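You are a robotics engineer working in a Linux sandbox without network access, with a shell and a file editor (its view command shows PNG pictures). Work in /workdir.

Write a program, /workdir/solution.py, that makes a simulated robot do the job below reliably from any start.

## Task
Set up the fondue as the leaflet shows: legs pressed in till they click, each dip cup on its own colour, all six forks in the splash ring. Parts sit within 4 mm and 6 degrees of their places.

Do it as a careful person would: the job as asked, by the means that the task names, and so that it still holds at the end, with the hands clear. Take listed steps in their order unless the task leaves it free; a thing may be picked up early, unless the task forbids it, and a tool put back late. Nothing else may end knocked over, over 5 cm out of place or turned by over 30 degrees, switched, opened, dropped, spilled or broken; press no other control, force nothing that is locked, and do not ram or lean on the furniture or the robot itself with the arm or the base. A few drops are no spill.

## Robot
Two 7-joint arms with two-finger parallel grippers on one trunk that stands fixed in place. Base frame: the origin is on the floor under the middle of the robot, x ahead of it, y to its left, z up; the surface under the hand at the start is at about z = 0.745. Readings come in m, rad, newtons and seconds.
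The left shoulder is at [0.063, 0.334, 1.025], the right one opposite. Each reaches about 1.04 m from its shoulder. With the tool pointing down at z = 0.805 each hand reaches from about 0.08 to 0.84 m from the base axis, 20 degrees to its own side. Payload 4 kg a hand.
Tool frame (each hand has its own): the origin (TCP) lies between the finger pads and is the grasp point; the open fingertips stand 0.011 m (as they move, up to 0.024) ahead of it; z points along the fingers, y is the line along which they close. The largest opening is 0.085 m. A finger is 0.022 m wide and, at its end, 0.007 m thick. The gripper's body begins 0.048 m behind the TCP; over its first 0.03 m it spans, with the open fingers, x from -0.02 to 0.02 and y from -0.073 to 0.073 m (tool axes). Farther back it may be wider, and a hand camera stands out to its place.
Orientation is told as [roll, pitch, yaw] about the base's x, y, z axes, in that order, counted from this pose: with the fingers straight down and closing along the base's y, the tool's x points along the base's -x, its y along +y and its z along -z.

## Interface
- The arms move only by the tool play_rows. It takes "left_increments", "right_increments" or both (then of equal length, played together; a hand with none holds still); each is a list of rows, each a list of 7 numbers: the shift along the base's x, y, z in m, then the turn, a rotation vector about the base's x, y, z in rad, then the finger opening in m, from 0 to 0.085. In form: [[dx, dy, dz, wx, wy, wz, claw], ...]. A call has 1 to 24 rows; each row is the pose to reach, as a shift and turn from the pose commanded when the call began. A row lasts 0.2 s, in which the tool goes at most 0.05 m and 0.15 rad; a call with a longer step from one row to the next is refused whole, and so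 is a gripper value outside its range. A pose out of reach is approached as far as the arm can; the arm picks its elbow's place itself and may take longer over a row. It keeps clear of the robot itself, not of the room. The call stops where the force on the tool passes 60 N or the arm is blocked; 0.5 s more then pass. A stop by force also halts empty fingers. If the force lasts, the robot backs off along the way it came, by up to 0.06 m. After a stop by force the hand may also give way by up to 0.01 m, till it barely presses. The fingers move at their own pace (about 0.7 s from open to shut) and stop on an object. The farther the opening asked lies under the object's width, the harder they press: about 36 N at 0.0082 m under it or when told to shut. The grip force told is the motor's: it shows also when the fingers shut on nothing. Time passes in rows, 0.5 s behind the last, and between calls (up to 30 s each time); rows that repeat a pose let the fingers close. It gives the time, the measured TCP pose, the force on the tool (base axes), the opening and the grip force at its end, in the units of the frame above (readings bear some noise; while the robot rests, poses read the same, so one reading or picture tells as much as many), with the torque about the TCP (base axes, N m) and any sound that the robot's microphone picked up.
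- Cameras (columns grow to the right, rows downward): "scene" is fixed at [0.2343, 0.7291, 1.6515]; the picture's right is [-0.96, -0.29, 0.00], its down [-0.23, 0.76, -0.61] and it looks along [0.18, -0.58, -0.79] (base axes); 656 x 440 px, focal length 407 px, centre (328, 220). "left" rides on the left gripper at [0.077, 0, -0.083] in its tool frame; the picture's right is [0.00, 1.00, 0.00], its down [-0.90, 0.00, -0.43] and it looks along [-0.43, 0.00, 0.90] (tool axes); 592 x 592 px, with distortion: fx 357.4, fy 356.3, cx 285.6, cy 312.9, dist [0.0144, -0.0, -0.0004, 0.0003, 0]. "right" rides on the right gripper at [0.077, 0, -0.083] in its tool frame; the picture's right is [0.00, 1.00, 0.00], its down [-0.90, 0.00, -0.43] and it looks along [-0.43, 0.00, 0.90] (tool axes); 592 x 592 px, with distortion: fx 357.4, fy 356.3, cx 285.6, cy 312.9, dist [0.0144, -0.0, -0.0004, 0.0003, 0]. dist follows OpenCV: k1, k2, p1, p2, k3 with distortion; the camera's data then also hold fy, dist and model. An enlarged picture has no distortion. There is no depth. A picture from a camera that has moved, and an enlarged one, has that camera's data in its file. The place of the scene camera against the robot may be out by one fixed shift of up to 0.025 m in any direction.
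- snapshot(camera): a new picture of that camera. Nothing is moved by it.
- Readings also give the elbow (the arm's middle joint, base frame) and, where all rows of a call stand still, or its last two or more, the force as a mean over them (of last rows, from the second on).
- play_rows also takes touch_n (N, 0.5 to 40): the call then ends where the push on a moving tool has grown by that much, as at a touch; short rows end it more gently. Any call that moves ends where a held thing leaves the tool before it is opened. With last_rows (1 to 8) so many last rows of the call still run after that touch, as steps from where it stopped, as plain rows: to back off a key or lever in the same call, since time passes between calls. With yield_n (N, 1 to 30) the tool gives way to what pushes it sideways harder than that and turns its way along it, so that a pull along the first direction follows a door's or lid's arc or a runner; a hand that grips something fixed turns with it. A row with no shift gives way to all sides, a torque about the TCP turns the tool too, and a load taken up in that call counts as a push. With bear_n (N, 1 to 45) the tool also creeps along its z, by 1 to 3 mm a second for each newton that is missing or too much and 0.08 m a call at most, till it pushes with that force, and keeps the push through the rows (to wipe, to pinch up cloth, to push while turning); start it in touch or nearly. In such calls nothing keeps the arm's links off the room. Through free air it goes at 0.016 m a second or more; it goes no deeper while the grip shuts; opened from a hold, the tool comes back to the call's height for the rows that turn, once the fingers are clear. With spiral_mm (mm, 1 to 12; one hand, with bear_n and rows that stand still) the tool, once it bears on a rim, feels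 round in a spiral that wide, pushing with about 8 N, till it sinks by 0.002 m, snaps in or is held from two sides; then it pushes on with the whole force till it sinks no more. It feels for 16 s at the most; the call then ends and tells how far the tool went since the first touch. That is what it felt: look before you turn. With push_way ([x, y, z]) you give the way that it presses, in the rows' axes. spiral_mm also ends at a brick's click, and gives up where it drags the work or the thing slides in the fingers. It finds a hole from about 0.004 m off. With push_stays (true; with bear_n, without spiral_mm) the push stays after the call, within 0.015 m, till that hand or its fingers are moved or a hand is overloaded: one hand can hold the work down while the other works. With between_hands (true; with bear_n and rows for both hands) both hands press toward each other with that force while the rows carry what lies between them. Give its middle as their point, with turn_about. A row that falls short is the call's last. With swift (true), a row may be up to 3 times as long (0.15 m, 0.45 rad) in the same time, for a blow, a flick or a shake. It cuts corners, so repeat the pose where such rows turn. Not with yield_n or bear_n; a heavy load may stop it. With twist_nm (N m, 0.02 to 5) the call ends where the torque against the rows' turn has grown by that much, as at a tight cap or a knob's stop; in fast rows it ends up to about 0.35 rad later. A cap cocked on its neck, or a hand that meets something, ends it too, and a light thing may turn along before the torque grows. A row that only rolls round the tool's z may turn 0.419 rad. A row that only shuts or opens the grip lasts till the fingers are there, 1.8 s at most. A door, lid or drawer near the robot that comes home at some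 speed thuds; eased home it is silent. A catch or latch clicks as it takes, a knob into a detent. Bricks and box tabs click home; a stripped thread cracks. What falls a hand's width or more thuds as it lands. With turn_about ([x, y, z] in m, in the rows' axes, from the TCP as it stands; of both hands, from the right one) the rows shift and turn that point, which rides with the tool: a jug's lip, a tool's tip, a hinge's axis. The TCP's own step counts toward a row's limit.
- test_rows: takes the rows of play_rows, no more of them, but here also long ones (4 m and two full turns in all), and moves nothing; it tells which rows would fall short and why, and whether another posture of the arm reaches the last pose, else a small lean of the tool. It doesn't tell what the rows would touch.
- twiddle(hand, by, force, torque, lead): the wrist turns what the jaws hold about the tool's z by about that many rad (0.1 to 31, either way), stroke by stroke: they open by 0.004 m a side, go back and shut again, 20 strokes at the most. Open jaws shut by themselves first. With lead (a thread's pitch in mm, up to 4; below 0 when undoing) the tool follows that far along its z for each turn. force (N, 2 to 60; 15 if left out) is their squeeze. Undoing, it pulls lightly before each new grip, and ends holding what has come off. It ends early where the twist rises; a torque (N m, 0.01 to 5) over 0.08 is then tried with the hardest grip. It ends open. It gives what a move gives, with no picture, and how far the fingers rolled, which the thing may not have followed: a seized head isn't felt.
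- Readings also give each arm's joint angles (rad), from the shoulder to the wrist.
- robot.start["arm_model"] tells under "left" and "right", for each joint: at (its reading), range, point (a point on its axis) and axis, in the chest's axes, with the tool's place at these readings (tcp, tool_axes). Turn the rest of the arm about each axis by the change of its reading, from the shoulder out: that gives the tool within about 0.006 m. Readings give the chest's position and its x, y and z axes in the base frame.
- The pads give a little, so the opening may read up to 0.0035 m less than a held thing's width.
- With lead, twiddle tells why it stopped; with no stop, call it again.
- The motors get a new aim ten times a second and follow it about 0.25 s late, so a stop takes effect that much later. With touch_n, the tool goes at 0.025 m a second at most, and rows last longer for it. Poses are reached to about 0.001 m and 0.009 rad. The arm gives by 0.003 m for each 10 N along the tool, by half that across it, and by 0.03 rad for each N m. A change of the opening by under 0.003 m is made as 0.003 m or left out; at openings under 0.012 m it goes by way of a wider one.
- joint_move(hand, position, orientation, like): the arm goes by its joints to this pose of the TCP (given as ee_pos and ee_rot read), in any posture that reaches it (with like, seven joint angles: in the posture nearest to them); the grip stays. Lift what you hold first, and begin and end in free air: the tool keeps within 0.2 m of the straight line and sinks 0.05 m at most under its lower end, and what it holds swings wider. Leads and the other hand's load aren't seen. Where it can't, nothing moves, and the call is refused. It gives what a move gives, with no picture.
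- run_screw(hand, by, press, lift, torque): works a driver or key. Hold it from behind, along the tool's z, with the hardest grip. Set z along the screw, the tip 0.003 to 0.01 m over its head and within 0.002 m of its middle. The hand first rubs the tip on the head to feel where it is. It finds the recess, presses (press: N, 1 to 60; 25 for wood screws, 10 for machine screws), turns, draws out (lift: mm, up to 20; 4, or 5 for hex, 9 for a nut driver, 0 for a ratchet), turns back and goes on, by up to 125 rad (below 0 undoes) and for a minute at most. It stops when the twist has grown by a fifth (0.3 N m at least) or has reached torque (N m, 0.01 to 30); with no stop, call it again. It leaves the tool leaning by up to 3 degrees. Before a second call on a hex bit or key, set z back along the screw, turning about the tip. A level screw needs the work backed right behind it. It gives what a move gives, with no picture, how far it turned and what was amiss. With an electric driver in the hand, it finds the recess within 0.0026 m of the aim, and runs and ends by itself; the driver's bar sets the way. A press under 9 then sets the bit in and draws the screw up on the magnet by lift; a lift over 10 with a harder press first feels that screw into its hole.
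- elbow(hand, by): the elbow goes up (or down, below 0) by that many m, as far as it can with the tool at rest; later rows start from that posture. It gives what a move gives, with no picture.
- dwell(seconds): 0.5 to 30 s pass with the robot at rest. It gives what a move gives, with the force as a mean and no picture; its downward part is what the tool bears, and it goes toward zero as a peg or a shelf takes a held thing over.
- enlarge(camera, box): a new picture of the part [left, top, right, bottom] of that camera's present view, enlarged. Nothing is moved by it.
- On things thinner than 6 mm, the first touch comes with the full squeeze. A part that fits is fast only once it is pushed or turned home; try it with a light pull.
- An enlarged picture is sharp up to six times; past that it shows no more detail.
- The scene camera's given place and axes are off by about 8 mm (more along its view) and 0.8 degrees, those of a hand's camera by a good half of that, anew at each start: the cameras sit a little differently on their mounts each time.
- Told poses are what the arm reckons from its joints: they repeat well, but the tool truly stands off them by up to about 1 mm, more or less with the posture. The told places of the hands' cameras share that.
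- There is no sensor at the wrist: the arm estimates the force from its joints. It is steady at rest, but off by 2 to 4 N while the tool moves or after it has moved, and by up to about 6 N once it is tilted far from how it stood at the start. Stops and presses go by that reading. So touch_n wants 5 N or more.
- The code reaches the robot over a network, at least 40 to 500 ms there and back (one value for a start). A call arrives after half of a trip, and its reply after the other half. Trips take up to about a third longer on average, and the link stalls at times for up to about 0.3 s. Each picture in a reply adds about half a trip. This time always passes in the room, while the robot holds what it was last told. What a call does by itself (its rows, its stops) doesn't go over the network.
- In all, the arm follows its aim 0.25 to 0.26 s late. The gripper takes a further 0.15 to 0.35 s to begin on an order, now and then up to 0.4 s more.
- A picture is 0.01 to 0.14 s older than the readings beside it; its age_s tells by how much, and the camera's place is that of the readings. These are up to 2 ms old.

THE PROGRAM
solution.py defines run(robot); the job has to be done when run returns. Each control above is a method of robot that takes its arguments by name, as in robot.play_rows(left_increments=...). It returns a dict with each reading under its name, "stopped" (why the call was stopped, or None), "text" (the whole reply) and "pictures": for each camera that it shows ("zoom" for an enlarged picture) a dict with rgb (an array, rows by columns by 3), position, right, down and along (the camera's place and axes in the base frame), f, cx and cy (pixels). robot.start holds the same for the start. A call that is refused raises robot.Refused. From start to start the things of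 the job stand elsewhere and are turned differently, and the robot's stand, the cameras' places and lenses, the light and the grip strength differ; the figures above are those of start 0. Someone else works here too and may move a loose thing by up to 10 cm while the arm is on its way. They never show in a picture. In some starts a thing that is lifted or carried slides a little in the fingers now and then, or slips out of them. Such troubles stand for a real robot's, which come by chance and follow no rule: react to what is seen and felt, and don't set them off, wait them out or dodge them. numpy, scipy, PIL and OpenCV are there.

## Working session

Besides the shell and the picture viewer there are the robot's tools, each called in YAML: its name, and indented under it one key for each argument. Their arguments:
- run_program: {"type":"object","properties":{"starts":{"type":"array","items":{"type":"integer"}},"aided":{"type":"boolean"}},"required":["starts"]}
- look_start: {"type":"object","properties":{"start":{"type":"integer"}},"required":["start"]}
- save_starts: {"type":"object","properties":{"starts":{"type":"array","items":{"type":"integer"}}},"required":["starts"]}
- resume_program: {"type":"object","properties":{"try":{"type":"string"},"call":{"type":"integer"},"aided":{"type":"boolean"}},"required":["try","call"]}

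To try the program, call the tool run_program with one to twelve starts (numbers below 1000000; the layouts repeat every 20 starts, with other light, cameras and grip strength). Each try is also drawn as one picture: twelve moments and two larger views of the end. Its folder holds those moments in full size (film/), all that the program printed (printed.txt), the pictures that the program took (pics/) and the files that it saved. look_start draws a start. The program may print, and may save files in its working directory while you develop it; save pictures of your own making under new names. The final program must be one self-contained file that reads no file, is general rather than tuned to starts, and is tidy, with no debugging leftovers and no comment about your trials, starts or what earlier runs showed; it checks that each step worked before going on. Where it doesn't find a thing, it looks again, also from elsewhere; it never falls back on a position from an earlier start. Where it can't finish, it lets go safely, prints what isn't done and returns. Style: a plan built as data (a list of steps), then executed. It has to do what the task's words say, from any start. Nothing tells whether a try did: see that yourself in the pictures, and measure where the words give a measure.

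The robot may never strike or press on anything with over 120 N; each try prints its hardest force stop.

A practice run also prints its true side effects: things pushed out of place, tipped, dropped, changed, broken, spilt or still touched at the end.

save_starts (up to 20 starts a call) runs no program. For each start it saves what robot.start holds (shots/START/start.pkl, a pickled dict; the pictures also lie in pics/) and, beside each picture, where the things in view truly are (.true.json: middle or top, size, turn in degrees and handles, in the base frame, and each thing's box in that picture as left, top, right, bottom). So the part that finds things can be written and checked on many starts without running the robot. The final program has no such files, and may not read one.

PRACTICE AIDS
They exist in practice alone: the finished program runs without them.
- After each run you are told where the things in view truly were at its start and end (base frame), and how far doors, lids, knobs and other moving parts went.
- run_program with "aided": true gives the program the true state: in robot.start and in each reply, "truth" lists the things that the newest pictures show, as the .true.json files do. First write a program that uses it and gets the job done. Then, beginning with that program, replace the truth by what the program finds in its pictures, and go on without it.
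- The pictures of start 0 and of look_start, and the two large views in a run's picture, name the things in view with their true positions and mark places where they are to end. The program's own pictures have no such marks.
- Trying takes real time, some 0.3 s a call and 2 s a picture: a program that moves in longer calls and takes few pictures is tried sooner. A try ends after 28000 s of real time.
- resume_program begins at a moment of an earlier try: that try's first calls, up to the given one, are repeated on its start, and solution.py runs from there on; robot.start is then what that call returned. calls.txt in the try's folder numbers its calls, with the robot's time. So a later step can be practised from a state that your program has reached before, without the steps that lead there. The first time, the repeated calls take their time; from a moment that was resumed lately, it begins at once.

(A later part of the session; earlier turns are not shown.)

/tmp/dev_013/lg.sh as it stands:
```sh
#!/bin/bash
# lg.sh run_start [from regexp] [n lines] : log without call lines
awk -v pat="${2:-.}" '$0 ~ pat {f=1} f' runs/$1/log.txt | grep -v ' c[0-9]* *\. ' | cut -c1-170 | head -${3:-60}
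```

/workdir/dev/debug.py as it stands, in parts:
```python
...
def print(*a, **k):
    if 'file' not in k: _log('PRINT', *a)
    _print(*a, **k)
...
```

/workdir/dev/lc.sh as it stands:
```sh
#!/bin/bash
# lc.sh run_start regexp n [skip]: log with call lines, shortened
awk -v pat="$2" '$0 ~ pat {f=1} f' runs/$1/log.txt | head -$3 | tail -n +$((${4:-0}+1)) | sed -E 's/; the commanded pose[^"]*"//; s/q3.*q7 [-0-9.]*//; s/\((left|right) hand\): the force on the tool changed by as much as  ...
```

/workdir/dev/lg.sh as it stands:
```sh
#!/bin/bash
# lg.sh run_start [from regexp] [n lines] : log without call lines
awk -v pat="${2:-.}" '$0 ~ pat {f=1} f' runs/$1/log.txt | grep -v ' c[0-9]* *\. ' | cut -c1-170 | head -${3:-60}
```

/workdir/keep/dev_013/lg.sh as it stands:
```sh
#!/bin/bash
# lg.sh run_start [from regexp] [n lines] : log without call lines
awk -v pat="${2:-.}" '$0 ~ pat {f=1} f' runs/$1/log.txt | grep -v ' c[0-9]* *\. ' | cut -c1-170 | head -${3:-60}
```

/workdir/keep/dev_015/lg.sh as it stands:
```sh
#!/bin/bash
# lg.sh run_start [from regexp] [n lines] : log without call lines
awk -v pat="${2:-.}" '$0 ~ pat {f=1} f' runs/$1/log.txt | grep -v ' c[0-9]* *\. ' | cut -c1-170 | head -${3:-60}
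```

run_program:
  starts: [28,29,30,31,32,33,34,35]

```text
start 28: the program ran to its end; ended at 843 s after 425 calls; force stops 0; side effects: none; picture: runs/019_start28/film.png
truly, at the start (base frame, m): fondue board middle [0.375, 0.015, 0.755], turned -91.0 degrees; burner cup middle [0.315, 0.254, 0.762], turned 42.0 degrees; flame regulator middle [0.4, 0.26, 0.756], turned -90.0 degrees; pot ring middle [0.335, 0.446, 0.751], turned -112.0 degrees; fondue pot middle [0.342, -0.295, 0.787], turned 174.0 degrees; splash ring middle [0.532, 0.461, 0.756], turned -76.0 degrees; fondue fork middle [0.493, -0.194, 0.842], turned -87.0 degrees; fondue fork middle [0.496, -0.239, 0.842], turned -87.0 degrees; fondue fork middle [0.498, -0.284, 0.842], turned -87.0 degrees; fondue fork middle [0.543, -0.191, 0.842], turned -87.0 degrees; fondue fork middle [0.546, -0.236, 0.842], turned -87.0 degrees; fondue fork middle [0.548, -0.281, 0.842], turned -87.0 degrees; green dip cup middle [0.56, -0.032, 0.765], turned 126.0 degrees; yellow dip cup middle [0.565, 0.061, 0.765], turned -104.0 degrees; blue dip cup middle [0.584, 0.167, 0.765], turned -71.0 degrees; white dip cup middle [0.668, -0.239, 0.765], turned 89.0 degrees
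truly, at the end (base frame, m): fondue board middle [0.375, 0.015, 0.755], turned -91.0 degrees; burner cup middle [0.376, 0.014, 0.77], turned -152.0 degrees; pot ring middle [0.369, 0.003, 0.827], turned 148.0 degrees; fondue pot middle [0.388, -0.026, 0.869], turned -71.0 degrees; splash ring middle [0.376, 0.011, 0.916], turned -91.0 degrees; fondue fork middle [0.335, -0.011, 0.928], turned -118.0 degrees; fondue fork middle [0.416, 0.033, 0.928], turned -43.0 degrees; fondue fork middle [0.377, 0.058, 0.928], turned -28.0 degrees; fondue fork middle [0.375, -0.035, 0.928], turned -43.0 degrees; fondue fork middle [0.415, -0.013, 0.928], turned -136.0 degrees; fondue fork middle [0.337, 0.035, 0.928], turned -13.0 degrees; green dip cup middle [0.328, 0.137, 0.773], turned 124.0 degrees; yellow dip cup middle [0.322, -0.107, 0.773], turned -105.0 degrees; blue dip cup middle [0.429, 0.135, 0.773], turned -72.0 degrees; white dip cup middle [0.423, -0.108, 0.773], turned 134.0 degrees; stand leg middle [0.451, 0.013, 0.793], turned -120.0 degrees
burner cup: the part has slipped out of the fingers
burner cup: the part is not where it was
The fondue is set up.

start 29: the program ran to its end; ended at 884 s after 423 calls; force stops 0; side effects: none; picture: runs/019_start29/film.png
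truly, at the start (base frame, m): fondue board middle [0.385, 0.073, 0.755], turned 90.0 degrees; burner cup middle [0.333, 0.352, 0.762], turned -39.0 degrees; flame regulator middle [0.481, 0.293, 0.756], turned -101.0 degrees; pot ring middle [0.383, 0.534, 0.751], turned -79.0 degrees; fondue pot middle [0.415, -0.276, 0.787], turned -96.0 degrees; splash ring middle [0.58, 0.456, 0.756], turned -62.0 degrees; fondue fork middle [0.534, -0.182, 0.842], turned -79.0 degrees; fondue fork middle [0.542, -0.226, 0.842], turned -79.0 degrees; fondue fork middle [0.551, -0.271, 0.842], turned -79.0 degrees; fondue fork middle [0.583, -0.173, 0.842], turned -79.0 degrees; fondue fork middle [0.591, -0.217, 0.842], turned -79.0 degrees; fondue fork middle [0.6, -0.261, 0.842], turned -79.0 degrees; green dip cup middle [0.548, 0.029, 0.765], turned -45.0 degrees; yellow dip cup middle [0.649, -0.009, 0.765], turned 3.0 degrees; blue dip cup middle [0.687, -0.111, 0.765], turned 129.0 degrees; white dip cup middle [0.716, -0.208, 0.765], turned 54.0 degrees
truly, at the end (base frame, m): fondue board middle [0.385, 0.072, 0.755], turned 90.0 degrees; pot ring middle [0.393, 0.061, 0.827], turned -150.0 degrees; fondue pot middle [0.373, 0.11, 0.869], turned 111.0 degrees; splash ring middle [0.388, 0.071, 0.916], turned -90.0 degrees; fondue fork middle [0.348, 0.094, 0.928], turned -4.0 degrees; fondue fork middle [0.428, 0.048, 0.928], turned -19.0 degrees; fondue fork middle [0.428, 0.093, 0.928], turned -19.0 degrees; fondue fork middle [0.388, 0.116, 0.928], turned -5.0 degrees; fondue fork middle [0.388, 0.025, 0.928], turned 25.0 degrees; fondue fork middle [0.347, 0.048, 0.928], turned -49.0 degrees; green dip cup middle [0.436, -0.05, 0.773], turned 9.0 degrees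; yellow dip cup middle [0.435, 0.195, 0.773], turned 48.0 degrees; blue dip cup middle [0.336, -0.05, 0.773], turned 158.0 degrees; white dip cup middle [0.335, 0.195, 0.773], turned 130.0 degrees; stand leg middle [0.423, 0.138, 0.793], turned -130.0 degrees; fork stand middle [0.567, -0.222, 0.791], turned -79.0 degrees
burner cup: the part has slipped out of the fingers
green dip cup: the part is not where it was
The fondue is set up.

start 30: the program ran to its end; ended at 589 s after 353 calls; force stops 0; side effects: none; picture: runs/019_start30/film.png
truly, at the start (base frame, m): fondue board middle [0.518, -0.027, 0.755], turned -90.0 degrees; burner cup middle [0.393, 0.2, 0.762], turned -18.0 degrees; flame regulator middle [0.722, 0.308, 0.756], turned -175.0 degrees; pot ring middle [0.53, 0.408, 0.751], turned 173.0 degrees; fondue pot middle [0.461, -0.358, 0.787], turned -105.0 degrees; splash ring middle [0.721, 0.433, 0.756], turned 7.0 degrees; fondue fork middle [0.59, -0.25, 0.842], turned -90.0 degrees; fondue fork middle [0.59, -0.295, 0.842], turned -90.0 degrees; fondue fork middle [0.59, -0.34, 0.842], turned -90.0 degrees; fondue fork middle [0.64, -0.25, 0.842], turned -90.0 degrees; fondue fork middle [0.64, -0.295, 0.842], turned -90.0 degrees; fondue fork middle [0.64, -0.34, 0.842], turned -90.0 degrees; green dip cup middle [0.748, -0.271, 0.765], turned -169.0 degrees; yellow dip cup middle [0.677, 0.036, 0.765], turned -105.0 degrees; blue dip cup middle [0.362, 0.066, 0.765], turned 7.0 degrees; white dip cup middle [0.713, -0.057, 0.765], turned 151.0 degrees
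truly, at the end (base frame, m): fondue board middle [0.518, -0.027, 0.755], turned -90.0 degrees; burner cup middle [0.518, -0.027, 0.77], turned -34.0 degrees; flame regulator middle [0.518, -0.027, 0.79], turned 149.0 degrees; pot ring middle [0.512, -0.038, 0.827], turned 150.0 degrees; fondue pot middle [0.533, -0.064, 0.869], turned -69.0 degrees; splash ring middle [0.519, -0.026, 0.916], turned -30.0 degrees; fondue fork middle [0.519, 0.02, 0.928], turned -45.0 degrees; fondue fork middle [0.559, -0.003, 0.928], turned -60.0 degrees; fondue fork middle [0.479, -0.048, 0.928], turned -120.0 degrees; fondue fork middle [0.479, -0.002, 0.928], turned -30.0 degrees; fondue fork middle [0.559, -0.049, 0.928], turned -60.0 degrees; fondue fork middle [0.519, -0.071, 0.928], turned 15.0 degrees; green dip cup middle [0.469, 0.096, 0.773], turned -78.0 degrees; yellow dip cup middle [0.468, -0.149, 0.773], turned -165.0 degrees; blue dip cup middle [0.568, 0.095, 0.773], turned -7.0 degrees; white dip cup middle [0.569, -0.149, 0.773], turned -164.0 degrees
The fondue is set up.

start 31: the program ran to its end; ended at 625 s after 358 calls; force stops 0; side effects: none; picture: runs/019_start31/film.png
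truly, at the start (base frame, m): fondue board middle [0.47, 0.036, 0.755], turned -91.0 degrees; burner cup middle [0.538, 0.363, 0.762], turned 12.0 degrees; flame regulator middle [0.449, 0.265, 0.756], turned -95.0 degrees; pot ring middle [0.39, 0.397, 0.751], turned -96.0 degrees; fondue pot middle [0.432, -0.319, 0.787], turned -90.0 degrees; splash ring middle [0.632, 0.484, 0.756], turned -177.0 degrees; fondue fork middle [0.574, -0.236, 0.842], turned -79.0 degrees; fondue fork middle [0.583, -0.28, 0.842], turned -79.0 degrees; fondue fork middle [0.592, -0.324, 0.842], turned -79.0 degrees; fondue fork middle [0.623, -0.226, 0.842], turned -79.0 degrees; fondue fork middle [0.632, -0.27, 0.842], turned -79.0 degrees; fondue fork middle [0.641, -0.314, 0.842], turned -79.0 degrees; green dip cup middle [0.615, -0.012, 0.765], turned -90.0 degrees; yellow dip cup middle [0.661, 0.131, 0.765], turned 160.0 degrees; blue dip cup middle [0.703, 0.341, 0.765], turned -53.0 degrees; white dip cup middle [0.67, -0.102, 0.765], turned -121.0 degrees
truly, at the end (base frame, m): fondue board middle [0.47, 0.036, 0.755], turned -91.0 degrees; burner cup middle [0.47, 0.035, 0.77], turned -35.0 degrees; pot ring middle [0.483, 0.036, 0.827], turned -91.0 degrees; fondue pot middle [0.481, -0.001, 0.869], turned -74.0 degrees; splash ring middle [0.471, 0.038, 0.916], turned 150.0 degrees; fondue fork middle [0.431, 0.016, 0.928], turned -124.0 degrees; fondue fork middle [0.511, 0.061, 0.928], turned -154.0 degrees; fondue fork middle [0.472, 0.084, 0.928], turned -32.0 degrees; fondue fork middle [0.472, -0.008, 0.928], turned -49.0 degrees; fondue fork middle [0.511, 0.015, 0.928], turned 71.0 degrees; fondue fork middle [0.431, 0.062, 0.928], turned -95.0 degrees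; green dip cup middle [0.423, 0.158, 0.773], turned -106.0 degrees; yellow dip cup middle [0.417, -0.086, 0.773], turned -176.0 degrees; blue dip cup middle [0.522, 0.157, 0.773], turned -69.0 degrees; white dip cup middle [0.518, -0.088, 0.773], turned -107.0 degrees; stand leg middle [0.433, 0.102, 0.793], turned -121.0 degrees
The fondue is set up.

start 32: the program ran to its end; ended at 823 s after 361 calls; force stops 0; side effects: none; picture: runs/019_start32/film.png
truly, at the start (base frame, m): fondue board middle [0.559, 0.06, 0.755], turned -90.0 degrees; burner cup middle [0.405, 0.135, 0.762], turned 91.0 degrees; flame regulator middle [0.508, 0.343, 0.756], turned 167.0 degrees; pot ring middle [0.557, 0.516, 0.751], turned 13.0 degrees; fondue pot middle [0.52, -0.284, 0.787], turned 80.0 degrees; splash ring middle [0.793, 0.526, 0.756], turned 146.0 degrees; fondue fork middle [0.64, -0.15, 0.842], turned -90.0 degrees; fondue fork middle [0.64, -0.195, 0.842], turned -90.0 degrees; fondue fork middle [0.64, -0.24, 0.842], turned -90.0 degrees; fondue fork middle [0.69, -0.15, 0.842], turned -90.0 degrees; fondue fork middle [0.69, -0.195, 0.842], turned -90.0 degrees; fondue fork middle [0.69, -0.24, 0.842], turned -90.0 degrees; green dip cup middle [0.738, 0.062, 0.765], turned -56.0 degrees; yellow dip cup middle [0.755, -0.056, 0.765], turned 37.0 degrees; blue dip cup middle [0.73, 0.196, 0.765], turned -167.0 degrees; white dip cup middle [0.804, -0.206, 0.765], turned -156.0 degrees
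truly, at the end (base frame, m): fondue board middle [0.559, 0.059, 0.755], turned -90.0 degrees; burner cup middle [0.558, 0.06, 0.77], turned 91.0 degrees; pot ring middle [0.572, 0.059, 0.827], turned -90.0 degrees; fondue pot middle [0.573, 0.023, 0.869], turned -69.0 degrees; splash ring middle [0.559, 0.061, 0.916], turned 30.0 degrees; fondue fork middle [0.559, 0.107, 0.928], turned -30.0 degrees; fondue fork middle [0.518, 0.083, 0.928], turned -30.0 degrees; fondue fork middle [0.599, 0.084, 0.928], turned -74.0 degrees; fondue fork middle [0.559, 0.015, 0.928], turned -105.0 degrees; fondue fork middle [0.598, 0.037, 0.928], turned -75.0 degrees; fondue fork middle [0.518, 0.038, 0.928], turned -57.0 degrees; green dip cup middle [0.509, 0.181, 0.773], turned -10.0 degrees; yellow dip cup middle [0.508, -0.062, 0.773], turned 82.0 degrees; blue dip cup middle [0.609, 0.182, 0.773], turned 179.0 degrees; stand leg middle [0.521, 0.125, 0.793], turned -93.0 degrees; stand leg middle [0.635, 0.06, 0.793], turned -106.0 degrees
The fondue is set up.

start 33: the program ran to its end; ended at 729 s after 354 calls; force stops 0; side effects: none; picture: runs/019_start33/film.png
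truly, at the start (base frame, m): fondue board middle [0.407, -0.055, 0.755], turned -85.0 degrees; burner cup middle [0.288, 0.213, 0.762], turned -112.0 degrees; flame regulator middle [0.389, 0.167, 0.756], turned 102.0 degrees; pot ring middle [0.334, 0.388, 0.751], turned 112.0 degrees; fondue pot middle [0.332, -0.335, 0.787], turned 8.0 degrees; splash ring middle [0.555, 0.388, 0.756], turned 145.0 degrees; fondue fork middle [0.492, -0.28, 0.842], turned -90.0 degrees; fondue fork middle [0.492, -0.325, 0.842], turned -90.0 degrees; fondue fork middle [0.492, -0.37, 0.842], turned -90.0 degrees; fondue fork middle [0.542, -0.28, 0.842], turned -90.0 degrees; fondue fork middle [0.542, -0.325, 0.842], turned -90.0 degrees; fondue fork middle [0.542, -0.37, 0.842], turned -90.0 degrees; green dip cup middle [0.584, -0.203, 0.765], turned 5.0 degrees; yellow dip cup middle [0.586, -0.06, 0.765], turned -71.0 degrees; blue dip cup middle [0.717, 0.212, 0.765], turned 31.0 degrees; white dip cup middle [0.62, -0.303, 0.765], turned -19.0 degrees
truly, at the end (base frame, m): fondue board middle [0.407, -0.055, 0.755], turned -85.0 degrees; burner cup middle [0.407, -0.055, 0.77], turned -137.0 degrees; pot ring middle [0.4, -0.045, 0.827], turned 35.0 degrees; fondue pot middle [0.424, -0.092, 0.869], turned -65.0 degrees; splash ring middle [0.408, -0.055, 0.916], turned 95.0 degrees; fondue fork middle [0.412, -0.101, 0.928], turned 19.0 degrees; fondue fork middle [0.371, -0.081, 0.928], turned -71.0 degrees; fondue fork middle [0.45, -0.075, 0.928], turned -11.0 degrees; green dip cup middle [0.347, 0.063, 0.773], turned 55.0 degrees; blue dip cup middle [0.447, 0.071, 0.773], turned 10.0 degrees; white dip cup middle [0.466, -0.173, 0.773], turned 102.0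 degrees; stand leg middle [0.364, 0.008, 0.793], turned -120.0 degrees; fork stand middle [0.517, -0.325, 0.791], turned -90.0 degrees
The fondue is set up.

start 34: the program ran to its end; ended at 713 s after 403 calls; force stops 0; side effects: none; picture: runs/019_start34/film.png
truly, at the start (base frame, m): fondue board middle [0.41, 0.08, 0.755], turned -90.0 degrees; burner cup middle [0.297, 0.322, 0.762], turned -61.0 degrees; flame regulator middle [0.395, 0.333, 0.756], turned -102.0 degrees; pot ring middle [0.339, 0.481, 0.751], turned 85.0 degrees; fondue pot middle [0.346, -0.235, 0.787], turned -1.0 degrees; splash ring middle [0.589, 0.471, 0.756], turned -141.0 degrees; fondue fork middle [0.49, -0.15, 0.842], turned -90.0 degrees; fondue fork middle [0.49, -0.195, 0.842], turned -90.0 degrees; fondue fork middle [0.49, -0.24, 0.842], turned -90.0 degrees; fondue fork middle [0.54, -0.15, 0.842], turned -90.0 degrees; fondue fork middle [0.54, -0.195, 0.842], turned -90.0 degrees; fondue fork middle [0.54, -0.24, 0.842], turned -90.0 degrees; green dip cup middle [0.594, 0.158, 0.765], turned -167.0 degrees; yellow dip cup middle [0.585, 0.052, 0.765], turned -162.0 degrees; blue dip cup middle [0.256, 0.226, 0.765], turned -75.0 degrees; white dip cup middle [0.632, -0.113, 0.765], turned -67.0 degrees
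truly, at the end (base frame, m): fondue board middle [0.41, 0.08, 0.755], turned -90.0 degrees; pot ring middle [0.404, 0.091, 0.827], turned 30.0 degrees; fondue pot middle [0.424, 0.042, 0.869], turned -71.0 degrees; splash ring middle [0.41, 0.08, 0.916], turned 150.0 degrees; fondue fork middle [0.37, 0.057, 0.928], turned -120.0 degrees; fondue fork middle [0.371, 0.102, 0.928], turned -15.0 degrees; fondue fork middle [0.41, 0.033, 0.928], turned 15.0 degrees; fondue fork middle [0.45, 0.056, 0.928], turned -60.0 degrees; green dip cup middle [0.36, 0.201, 0.773], turned -166.0 degrees; yellow dip cup middle [0.361, -0.042, 0.773], turned -177.0 degrees; blue dip cup middle [0.461, 0.203, 0.773], turned -170.0 degrees; white dip cup middle [0.461, -0.042, 0.773], turned 23.0 degrees; stand leg middle [0.372, 0.146, 0.793], turned 120.0 degrees; stand leg middle [0.486, 0.08, 0.793], turned -105.0 degrees; fork stand middle [0.515, -0.195, 0.791], turned -90.0 degrees
leg 2: the part has slipped out of the fingers
blue dip cup: the part is not where it was
The fondue is set up.

start 35: the program ran to its end; ended at 657 s after 383 calls; force stops 0; side effects: none; picture: runs/019_start35/film.png
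truly, at the start (base frame, m): fondue board middle [0.46, 0.08, 0.755], turned -90.0 degrees; burner cup middle [0.324, 0.345, 0.762], turned -158.0 degrees; flame regulator middle [0.309, 0.163, 0.756], turned -97.0 degrees; pot ring middle [0.459, 0.509, 0.751], turned 95.0 degrees; fondue pot middle [0.419, -0.293, 0.787], turned -81.0 degrees; splash ring middle [0.687, 0.486, 0.756], turned -105.0 degrees; fondue fork middle [0.605, -0.153, 0.842], turned -65.0 degrees; fondue fork middle [0.624, -0.193, 0.842], turned -65.0 degrees; fondue fork middle [0.643, -0.234, 0.842], turned -65.0 degrees; fondue fork middle [0.65, -0.131, 0.842], turned -65.0 degrees; fondue fork middle [0.669, -0.172, 0.842], turned -65.0 degrees; fondue fork middle [0.688, -0.213, 0.842], turned -65.0 degrees; green dip cup middle [0.644, -0.015, 0.765], turned -66.0 degrees; yellow dip cup middle [0.632, 0.089, 0.765], turned -124.0 degrees; blue dip cup middle [0.627, 0.186, 0.765], turned 169.0 degrees; white dip cup middle [0.311, 0.066, 0.765], turned -78.0 degrees
truly, at the end (base frame, m): fondue board middle [0.46, 0.08, 0.755], turned -90.0 degrees; pot ring middle [0.454, 0.091, 0.827], turned 30.0 degrees; fondue pot middle [0.474, 0.043, 0.869], turned -69.0 degrees; splash ring middle [0.461, 0.082, 0.916], turned -150.0 degrees; fondue fork middle [0.421, 0.104, 0.928], turned -4.0 degrees; fondue fork middle [0.421, 0.059, 0.928], turned -4.0 degrees; fondue fork middle [0.5, 0.105, 0.928], turned -19.0 degrees; fondue fork middle [0.46, 0.127, 0.928], turned -19.0 degrees; fondue fork middle [0.461, 0.036, 0.928], turned -79.0 degrees; fondue fork middle [0.501, 0.059, 0.928], turned -34.0 degrees; green dip cup middle [0.41, 0.202, 0.773], turned -36.0 degrees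; yellow dip cup middle [0.41, -0.042, 0.773], turned -109.0 degrees; blue dip cup middle [0.51, 0.202, 0.773], turned 154.0 degrees; white dip cup middle [0.51, -0.042, 0.773], turned -77.0 degrees; stand leg middle [0.536, 0.08, 0.793], turned -120.0 degrees; stand leg middle [0.422, 0.146, 0.793], turned -106.0 degrees
pot: the fingers met something on the way down
The fondue is set up.
```

```bash
cd /workdir; python3 dev/stats2.py 019; grep -h "error" runs/019_*/log.txt; dev/lg.sh 019_start28 'STEP pot ring' 22; dev/lg.sh 019_start29 'STEP pot ring' 22
```

```text
INSPECT4 off BURNER             1 [2.45 2.45 2.45 2.45 2.45] 019/28 019/28
INSPECT4 off FORK               1 [1.2 1.2 1.2 1.2 1.2] 019/35 019/35
INSPECT4 off POT                8 [0.93 1.04 1.47 2.01 2.48] 019/33 019/32
INSPECT4 sureBURNER             1 [0.12 0.12 0.12 0.12 0.12] 019/28 019/28
INSPECT4 sureFORK               1 [0.8 0.8 0.8 0.8 0.8] 019/35 019/35
INSPECT4 surePOT                8 [0.52 0.63 0.7  0.73 0.74] 019/32 019/31
attempts     dip cup           32 [1. 1. 1. 1. 3.] 019/28 019/28
attempts     leg               24 [1.  1.  1.  1.7 2. ] 019/28 019/31
inspect off  BURNER             8 [0.55 0.66 0.8  0.85 0.91] 019/35 019/29
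inspect off  CUP               32 [0.14 0.32 0.57 1.06 1.17] 019/35 019/32
inspect off  FORK              48 [0.37 0.56 1.02 1.34 1.44] 019/35 019/35
inspect off  LEG               24 [0.1  0.33 0.56 0.74 1.18] 019/29 019/28
inspect off  POT_RING           8 [0.28 0.28 0.56 0.78 0.81] 019/28 019/32
inspect off  REGULATOR          8 [0.22 0.24 0.56 0.81 0.83] 019/32 019/28
inspect off  SPLASH_RING        8 [0.3  0.32 0.62 0.86 0.86] 019/28 019/34
inspect sure BURNER             8 [0.82 0.83 0.85 0.89 0.89] 019/33 019/32
inspect sure CUP               32 [0.87 0.9  0.94 0.97 0.98] 019/34 019/32
inspect sure FORK              48 [0.69 0.78 0.85 0.89 0.91] 019/32 019/31
inspect sure LEG               24 [0.72 0.75 0.79 0.8  0.84] 019/29 019/32
inspect sure POT_RING           8 [0.68 0.68 0.7  0.73 0.74] 019/34 019/31
inspect sure REGULATOR          8 [0.84 0.84 0.87 0.88 0.9 ] 019/30 019/32
inspect sure SPLASH_RING        8 [0.77 0.77 0.78 0.79 0.81] 019/28 019/34
level        burner cup         8 [7.1  7.45 8.05 8.8  8.8 ] 019/35 019/29
level        dip cup           32 [6.8  7.91 8.15 8.3  8.7 ] 019/28 019/32
level        flame regulator    8 [35.4  35.4  35.5  35.63 35.7 ] 019/31 019/34
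level        fork              48 [ 97.4   98.    98.6  100.03 100.4 ] 019/34 019/34
level        leg               24 [ 9.7   9.9  10.15 10.47 10.7 ] 019/35 019/31
level        pot                8 [79.3  79.72 81.05 82.05 82.4 ] 019/34 019/28
level        pot ring           8 [76.6  76.74 76.95 77.23 77.3 ] 019/33 019/31
level        splash ring        8 [159.8  159.8  159.85 160.12 160.4 ] 019/29 019/28
load         burner cup         8 [0.74 0.78 0.86 0.93 0.94] 019/34 019/29
load         dip cup           34 [0.54 0.9  0.97 1.   1.  ] 019/28 019/33
load         flame regulator    8 [0.59 0.59 0.67 0.7  0.72] 019/28 019/31
load         fork              48 [0.56 0.7  0.83 0.89 0.93] 019/35 019/35
load         leg               27 [0.71 0.73 0.76 0.81 0.83] 019/29 019/30
load         pot                8 [0.6  0.67 0.8  0.89 0.96] 019/28 019/29
load         pot ring           8 [0.74 0.77 0.81 0.84 0.86] 019/34 019/32
load         splash ring        8 [0.77 0.8  0.83 0.87 0.89] 019/34 019/33
locate       BURNER            11 [0.08 0.81 0.87 0.9  0.91] 019/28 019/28
locate       CUP               34 [0.02 0.86 0.92 0.97 0.98] 019/29 019/28
locate       FORK              48 [0.74 0.77 0.83 0.87 0.9 ] 019/35 019/31
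locate       LEG               25 [0.71 0.73 0.76 0.79 0.81] 019/34 019/32
locate       POT                9 [0.56 0.6  0.68 0.77 0.81] 019/34 019/33
locate       POT_RING           8 [0.46 0.56 0.66 0.73 0.76] 019/28 019/33
locate       REGULATOR          8 [0.83 0.83 0.85 0.86 0.87] 019/30 019/32
locate       SPLASH_RING        8 [0.54 0.62 0.76 0.8  0.82] 019/32 019/33
review off   BURNER             3 [0.   0.   0.   2.31 2.89] 019/28 019/28
review off   CUP               34 [0.   0.34 0.68 1.06 1.4 ] 019/29 019/32
review off   FORK              48 [0.41 0.7  1.47 2.42 3.65] 019/34 019/35
review off   LEG                2 [0. 0. 0. 0. 0.] 019/34 019/34
review off   POT                2 [0. 0. 0. 0. 0.] 019/35 019/35
review sure  BURNER             3 [0.28 0.29 0.35 0.37 0.38] 019/28 019/28
review sure  CUP               34 [0.11 0.83 0.9  0.93 0.95] 019/29 019/30
review sure  FORK              48 [0.59 0.67 0.76 0.87 0.93] 019/31 019/31
review sure  LEG                2 [0.14 0.15 0.17 0.18 0.19] 019/34 019/34
review sure  POT                2 [0.11 0.11 0.12 0.13 0.13] 019/35 019/35
  35.0 c18 error [0. 0. 0.]
  60.9 c31 error [ 0. -1.  0.]
  37.2 c18 error [0. 0. 0.]
  65.0 c31 error [0.4 0.7 0. ]
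  31.9 c18 error [0. 0. 0.]
  57.0 c31 error [ 0.  -0.6  0. ]
  32.9 c18 error [0. 0. 0.]
  58.1 c31 error [0.3 0.2 0. ]
  37.9 c18 error [0. 0. 0.]
  68.3 c31 error [ 0.1 -0.9  0. ]
  37.6 c18 error [0. 0. 0.]
  65.4 c31 error [-1.   0.9  0. ]
  32.3 c18 error [0. 0. 0.]
  57.4 c31 error [-1.  -0.3  0. ]
  30.4 c18 error [0. 0. 0.]
  54.0 c31 error [-1.  0.  0.]
 488.4 c249 STEP pot ring 0.0s [324.5 450.7 743.7] yaw 7.9 tilt 0.1 left cost 0.3 lean 0->0 w 8 seat [374.8  14.4 821.7] yaw -91.5 tilt 0.0
 496.6 c254    locate POT_RING sure 0.46 d [-2.3 -1.8  0. ] dyaw 0.1 [322.3 448.9 743.7] yaw 8.0 tilt 0.1 [80]
 509.3 c262    load 0.16 0.80 slid [ 0.3  0.8 -2.4] turned deg [0.4 0.3 2. ] foot [-1.7  0.7 -2. ] [81]
 509.3 c262    host  [374.8  14.4 745. ] yaw -91.5 tilt 0.0 
 514.0 c264    let go at [375.1  14.2 821.9] yaw -91.7 tilt 0.2 level 76.9
 516.7 c267    inspect POT_RING  True sure 0.70 off [ 0.2 -0.2  0. ] dyaw -0.1 tilt 0.2 [82]
 516.7 c267 STEP pot 0.1s [ 382.5 -299.4  745.3] yaw 174.3 tilt 1.0 right cost 1.5 lean 1->0 w 5 seat [375.   14.1 826. ] yaw -71.5 tilt 0.0
 528.1 c272    locate POT sure 0.71 d [ 0.5 -0.2 -0. ] dyaw -0.0 [ 383.  -299.6  745.3] yaw 174.2 tilt 1.0 [83]
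 553.0 c279    load 0.53 0.60 slid [-1.6  0.2  0.8] turned deg [ 0.  -1.9  0.1] foot [-3.8  0.2  0.7] [84]
 553.0 c279    host 0.70 [375.3  12.9 821.7] yaw -91.4 tilt 0.2 
 557.2 c281    let go at [375.7  14.3 827.4] yaw -71.4 tilt 0.5 level 82.4
 594.8 c292    INSPECT4 POT  True sure 0.68 off [-0.5 -1.   0.9] dyaw 0.4 tilt 0.2 [85, 86, 87, 88]
 594.8 c292 STEP splash ring 0.0s [533.9 460.7 744.3] yaw -16.6 tilt 0.8 left cost 0.5 lean 1->0 w 57 seat [375.1  11.4 904.7] yaw -31.4 tilt 0.0
 614.9 c297    locate SPLASH_RING sure 0.65 d [0.4 1.3 0. ] dyaw 0.4 [534.3 462.  744.3] yaw -16.2 tilt 0.8 [89]
 627.9 c304    load 0.81 0.41 slid [ 0.9  0.9 -1.4] turned deg [-0.5  0.4  0. ] foot [ 1.1  1.1 -1.4] [90]
 627.9 c304    host 1.00 1.00 0.87 [375.5  11.2 826.9] yaw -71.0 tilt 0.2 
 632.3 c306    let go at [375.8  10.8 905.4] yaw -31.3 tilt 0.2 level 160.4
 635.0 c309    inspect SPLASH_RING  True sure 0.77 off [ 0.1 -0.2  0.2] dyaw 0.3 tilt 0.4 [91]
 635.0 c309 STEP fork 1 0.3s [ 498.3 -284.8  757.4] yaw 0.0 tilt 0.1 right cost 1.3 lean 0->0 w 14 seat [376.5  56.9 844. ] yaw 58.8 tilt 0.0
 644.1 c313    locate FORK sure 0.88 d [ 0.4  0.4 -0. ] dyaw -0.0 [ 498.7 -284.4  757.4] yaw 0.0 tilt 0.1 [92]
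 657.1 c321    load 0.83 0.82 slid [-0.   0.2  0. ] turned deg [0.2 0.2 0. ] foot [ 0.4 -0.5  0. ] [93, 94]
 657.1 c321    host 0.99 0.99 0.64 [375.3   9.8 904.9] yaw -31.4 tilt 0.4 [93]
 504.9 c252 STEP pot ring 0.0s [370.4 531.8 745.3] yaw 41.1 tilt 0.2 left cost 0.1 lean 0->0 w 8 seat [385.6  72.7 821.7] yaw -29.8 tilt 0.0
 514.7 c257    locate POT_RING sure 0.67 d [ 0.4 -0.3 -0. ] dyaw 0.1 [370.8 531.5 745.3] yaw 41.2 tilt 0.2 [84]
 528.6 c264    load 0.58 0.78 slid [-0.  -0.3 -0.7] turned deg [ 0.6 -0.4 -1.2] foot [ 1.1 -0.4 -0.2] [85]
 528.6 c264    host  [385.6  72.7 745. ] yaw 90.2 tilt 0.0 
 533.8 c266    let go at [386.1  72.3 822.2] yaw -29.6 tilt 0.2 level 77.2
 537.0 c269    inspect POT_RING  True sure 0.72 off [ 0.5 -0.3 -0. ] dyaw 0.2 tilt 0.3 [86]
 537.0 c269 STEP pot 0.1s [ 420.6 -236.1  745. ] yaw -96.1 tilt 0.4 right cost 1.8 lean 0->0 w 5 seat [386.1  72.4 826. ] yaw 110.2 tilt 0.0
 561.5 c273    locate POT sure 0.68 d [-0.1  0.2 -0. ] dyaw 0.1 [ 420.5 -235.9  745. ] yaw -96.0 tilt 0.4 [87]
 583.3 c280    load 0.90 0.96 slid [-0.5  0.1  1. ] turned deg [-0.6  1.5  0.5] foot [1.8 0.8 1.7] [88]
 583.3 c280    host 0.52 [386.6  73.1 821.7] yaw -29.7 tilt 0.3 
 588.2 c282    let go at [386.5  73.7 826.2] yaw 110.2 tilt 0.4 level 81.2
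 616.9 c293    INSPECT4 POT  True sure 0.72 off [ 1.4 -0.3  0.8] dyaw 0.9 tilt 0.3 [89, 90, 91, 92]
 616.9 c293 STEP splash ring 0.0s [580.4 455.9 745.7] yaw -1.6 tilt 0.5 left cost 0.3 lean 0->0 w 57 seat [388.2  72.3 904.7] yaw -30.0 tilt 0.0
 637.8 c298    locate SPLASH_RING sure 0.77 d [0.1 0.4 0. ] dyaw -0.1 [580.5 456.3 745.7] yaw -1.7 tilt 0.5 [93]
 652.0 c305    load 0.82 0.82 slid [ 0.4  0.7 -0. ] turned deg [-0.2 -0.4  0. ] foot [ 0.3  0.8 -0. ] [94]
 652.0 c305    host 0.98 0.98 0.87 [388.   72.3 826.8] yaw 111.2 tilt 0.3 
 656.7 c307    let go at [388.2  71.8 904.8] yaw -30.0 tilt 0.2 level 159.8
 660.0 c310    inspect SPLASH_RING  True sure 0.77 off [ 0.1 -0.6  0.6] dyaw -0.2 tilt 0.1 [95]
 660.0 c310 STEP fork 1 0.3s [ 534.9 -181.8  757.2] yaw 0.0 tilt 0.3 right cost 1.9 lean 20->20 w 14 seat [348.3  94.7 844. ] yaw 74.9 tilt 0.0
 671.4 c314    locate FORK sure 0.81 d [-0.4  0.  -0. ] dyaw 0.0 [ 534.5 -181.8  757.2] yaw 0.0 tilt 0.3 [96]
 685.7 c322    load 0.83 0.81 slid [-1.1 -0.   0.7] turned deg [-0.1  0.6  0. ] foot [0.4 0.2 0.2] [97, 98]
 685.7 c322    host 0.90 0.90 0.68 [388.3  71.7 905.3] yaw -30.3 tilt 0.1 [97]
```

```bash
cd /workdir; cat > dev/stack.py <<'EOF'
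import re,sys,glob,numpy as np
np.set_printoptions(suppress=True,precision=1,linewidth=220,floatmode='fixed')
V=lambda s:np.array(s.split(),float)
for f in [g for r in sys.argv[1:] for g in sorted(glob.glob(f'runs/{r}_*/log.txt'))]:
    T=open(f).read()
    try:
        a=T.rindex('STEP pot ring'); b=re.findall(r'STEP pot \d',T)[-1]; b=T.rindex(b); c=T.rindex('STEP splash'); d=T.index('STEP fork 1')
    except Exception: continue
    R,P,S,F=T[a:b],T[b:c],T[c:d],T[d:]
    board=V(re.findall(r'host +[\d. ]*\[(.*?)\]',R)[-1])[:2]
    ring=V(re.search(r'seat \[(.*?)\]',P)[1])[:2]; ring2=V(re.findall(r'host [\d. ]*\[(.*?)\]',P)[-1])[:2]
    lg=re.findall(r'let go at \[(.*?)\] yaw (\S+) tilt (\S+)',P)[-1]; pot=V(re.search(r'seat \[(.*?)\]',S)[1])[:2]
    ld=re.findall(r'load (\S+) (\S+) slid \[(.*?)\] turned deg \[(.*?)\] foot \[(.*?)\] \[(\d+)',P)[-1]
    call=re.findall(r'\. play_ (\w) \{.touch.*?\[(.*?)\]',P)[-1]; tcp=V(call[1])[:2]
    u=(tcp-pot)/np.linalg.norm(tcp-pot); dv=pot-V(lg[0])[:2]
    sp=V(re.search(r'host [\d. ]*\[(.*?)\]',F)[1])[:2]
    print(f.split('/')[1],call[0],'ring',ring-board,'ring2',ring2-board,'letgo',V(lg[0])[:2]-board,'z %.1f'%(V(lg[0])[2]-745),'pot',pot-board,'splash',sp-board,'| toward hand %.1f side %.1f'%(dv@u,u[0]*dv[1]-u[1]*dv[0]),'load',ld[0],ld[1],V(ld[2]),V(ld[3]),ld[5])
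EOF
python3 dev/stack.py 015 016 019
```

```text
015_start15 r ring [ 0.6 -0.3] ring2 [0.5 0.3] letgo [1.1 0.2] z 80.2 pot [ 0.5 -0.6] splash [ 0.4 -1.1] | toward hand 0.9 side -0.5 load 0.82 0.82 [-0.3  0.4  0.6] [ 0.3 -0.1 -0.0] 192
015_start16 l ring [-0.4 -0.8] ring2 [-0.6 -0.8] letgo [ 0.3 -0.7] z 80.3 pot [-0.3 -2.1] splash [-1.1 -2.3] | toward hand -1.5 side -0.1 load 0.50 0.73 [ 0.4 -0.4  6.6] [-0.4  3.1 -0.1] 131
015_start18 l ring [-0.4  0.3] ring2 [-0.2 -0.4] letgo [ 0.1 -0.8] z 81.5 pot [-0.2  1.2] splash [-0.4  1.6] | toward hand 1.5 side 1.4 load 0.74 0.67 [0.2 0.9 0.3] [-0.9  1.4 -0.4] 190
015_start19 l ring [-0.6 -1.1] ring2 [-0.6 -1.0] letgo [-0.3 -1.1] z 80.0 pot [-2.3  0.1] splash [-2.7 -0.5] | toward hand 0.8 side 2.2 load 0.47 0.64 [0.4 0.2 3.4] [ 0.1 -0.5 -0.1] 170
016_start20 l ring [0.0 0.6] ring2 [0.5 0.2] letgo [ 0.9 -0.5] z 80.5 pot [0.9 1.7] splash [0.8 1.4] | toward hand 0.0 side 2.2 load 0.79 0.80 [ 0.5 -0.0  1.4] [ 1.1  1.3 -0.4] 64
016_start21 l ring [0.1 0.3] ring2 [0.2 0.1] letgo [0.4 0.0] z 80.6 pot [-0.7  0.6] splash [-0.3  0.0] | toward hand 1.2 side -0.4 load 0.60 0.53 [-0.1  0.1  1.1] [-0.1  0.2 -0.0] 60
016_start22 l ring [0.5 0.0] ring2 [0.3 0.3] letgo [0.5 0.1] z 80.4 pot [-0.8  0.8] splash [-0.2  2.1] | toward hand 1.4 side 0.3 load 0.75 0.73 [ 0.1 -0.5  1.0] [-0.4  0.0  0.0] 62
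016_start23 r ring [-0.2  0.2] ring2 [-0.7  0.4] letgo [-0.7  0.4] z 79.1 pot [-0.9  0.9] splash [-0.9  1.9] | toward hand 0.5 side -0.0 load 0.00 0.80 [ 0.3 -0.2  8.8] [-0.4  0.8 -0.1] 78
016_start24 r ring [0.5 0.7] ring2 [0.5 0.7] letgo [0.9 0.6] z 80.9 pot [1.7 1.2] splash [2.0 1.2] | toward hand -0.7 side 0.7 load 0.29 0.65 [-1.5  0.8  0.4] [-0.3  0.3  0.4] 62
016_start25 l ring [0.2 0.3] ring2 [0.6 0.6] letgo [0.5 0.2] z 80.4 pot [0.2 1.3] splash [0.0 1.4] | toward hand 0.9 side -0.7 load 0.53 0.60 [0.1 0.0 1.6] [-0.1  1.0  0.0] 60
016_start26 l ring [ 0.1 -0.3] ring2 [ 0.3 -0.5] letgo [ 0.0 -1.1] z 78.4 pot [ 1.0 -2.1] splash [ 1.2 -1.9] | toward hand 0.4 side -1.4 load 0.74 0.87 [-0.2 -0.2  3.5] [ 0.2  2.2 -0.5] 60
016_start27 r ring [ 0.5 -0.4] ring2 [-0.4 -0.2] letgo [ 0.3 -0.1] z 80.4 pot [-0.1  1.1] splash [0.0 0.4] | toward hand 1.2 side 0.4 load 0.57 0.60 [-0.3 -0.1  0.9] [-0.2  0.4 -0.1] 60
019_start28 r ring [ 0.2 -0.3] ring2 [ 0.5 -1.5] letgo [ 0.9 -0.1] z 82.4 pot [ 0.3 -3.0] splash [ 0.5 -4.6] | toward hand 0.7 side 2.9 load 0.53 0.60 [-1.6  0.2  0.8] [ 0.0 -1.9  0.1] 84
019_start29 r ring [ 0.5 -0.3] ring2 [1.0 0.4] letgo [0.9 1.0] z 81.2 pot [ 2.6 -0.4] splash [ 2.7 -1.0] | toward hand 1.1 side -1.9 load 0.90 0.96 [-0.5  0.1  1.0] [-0.6  1.5  0.5] 88
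019_start30 r ring [-0.1  0.2] ring2 [-0.2 -0.1] letgo [-1.5 -0.4] z 79.9 pot [0.3 1.1] splash [0.4 0.8] | toward hand 1.3 side -1.9 load 0.66 0.73 [ 0.9 -0.4  2.9] [-0.4  2.5 -0.2] 60
019_start31 r ring [ 0.6 -0.1] ring2 [1.4 0.5] letgo [1.8 1.3] z 79.9 pot [1.2 2.2] splash [2.0 1.0] | toward hand 0.9 side 0.5 load 0.70 0.67 [-0.6 -0.4  1.5] [-0.4 -0.1 -0.1] 62
019_start32 r ring [0.7 0.1] ring2 [ 0.4 -1.2] letgo [ 0.6 -1.7] z 80.9 pot [0.0 0.9] splash [0.1 0.5] | toward hand -1.1 side -2.4 load 0.79 0.77 [0.0 0.3 1.2] [-1.1  1.6  0.2] 62
019_start33 r ring [ 0.0 -0.3] ring2 [-1.0 -0.7] letgo [-0.8 -0.8] z 81.9 pot [ 0.2 -0.2] splash [ 0.8 -0.4] | toward hand -0.9 side 0.7 load 0.86 0.86 [ 0.4  0.9 -0.8] [-1.0  0.6 -1.3] 60
019_start34 l ring [ 0.0 -0.2] ring2 [ 0.1 -0.5] letgo [-0.3 -1.1] z 79.3 pot [0.8 0.3] splash [0.1 0.4] | toward hand 1.2 side 1.3 load 0.45 0.84 [1.2 0.3 6.9] [0.9 2.1 0.6] 78
019_start35 r ring [0.6 0.2] ring2 [-0.2  0.6] letgo [0.4 0.8] z 81.6 pot [-0.1  1.3] splash [0.4 1.9] | toward hand -0.1 side -0.7 load 0.81 0.80 [0.3 0.8 0.8] [-1.2  1.6 -0.0] 69
```

```bash
cd /workdir; python3 - <<'EOF'
import cv2,glob,numpy as np
ims=[cv2.imread(glob.glob(f'runs/019_start{s}/o{n:03d}_load.jpg')[0]) for s,n in ((28,84),(29,88),(30,60),(32,62))]
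cv2.imwrite('/tmp/a.png',np.vstack([np.hstack(ims[:2]),np.hstack(ims[2:])]))
EOF
dev/lc.sh 019_start28 'STEP pot 0' 18
```

```text
 516.7 c267 STEP pot 0.1s [ 382.5 -299.4 745.3] yaw 174.3 tilt 1.0 right cost 1.5 lean 1->0 w 5 seat [375. 14.1 826. ] yaw -71.5 tilt 0.0
 516.7 c268 . joint l [ 330.1 453.2 1140.2] F [1.0, -1.1, -0.7] w 28.0 
 522.2 c269 . r [ 330. -426.4 1139.9] F [0.5, -0.3, 1.1] w 24.4 
 523.9 c270 . joint r [ 404.6 -237.2 900.4] F [-0.1, -1.5, 1.7] w 24.4 
 527.2 c271 . r [ 404.3 -237.6 895.2] F [0.2, -0.4, 2.7] w 24.4 
 528.1 c272 locate POT sure 0.71 d [ 0.5 -0.2 -0. ] dyaw -0.0 [ 383. -299.6 745.3] yaw 174.2 tilt 1.0 [83]
 528.1 c273 . r {'touch_n': 7} [ 404.7 -237.3 822.7] F [0.4, -0.3, 2.6] w 24.4 
 532.3 c274 . r [ 404.5 -237.5 823. ] F [0.0, -0.6, 2.9] w 4.8 
 533.9 c275 . r [ 405.1 -237.7 928. ] F [-0.9, 0.7, -5.8] w 4.8 
 535.9 c276 . r [ 404.8 -237.2 944.8] F [1.1, -0.5, -3.8] w 4.8 
 536.9 c277 . joint r [309.6 9.8 942.1] F [0.7, -1.0, -3.2] w 4.8 
 552.0 c278 . r [309.4 10.4 936.1] F [-0.9, -0.5, -2.3] w 4.8 
 553.0 c279 load 0.53 0.60 slid [-1.6 0.2 0.8] turned deg [ 0. -1.9 0.1] foot [-3.8 0.2 0.7] [84]
 553.0 c279 host 0.70 [375.3 12.9 821.7] yaw -91.4 tilt 0.2 
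 553.0 c280 . r [310. 7.4 919.6] F [-0.6, -0.8, -1.9] w 4.8 
 554.7 c281 . r {'touch_n': 7} [310.3 9. 905. ] F [0.1, -1.0, -1.1] w 4.8 ["stopped in row 8 ]
 557.2 c281 let go at [375.7 14.3 827.4] yaw -71.4 tilt 0.5 level 82.4
 557.2 c282 . r [310.1 8.5 904.7] F [0.2, -0.6, 1.8] w 24.8 
```

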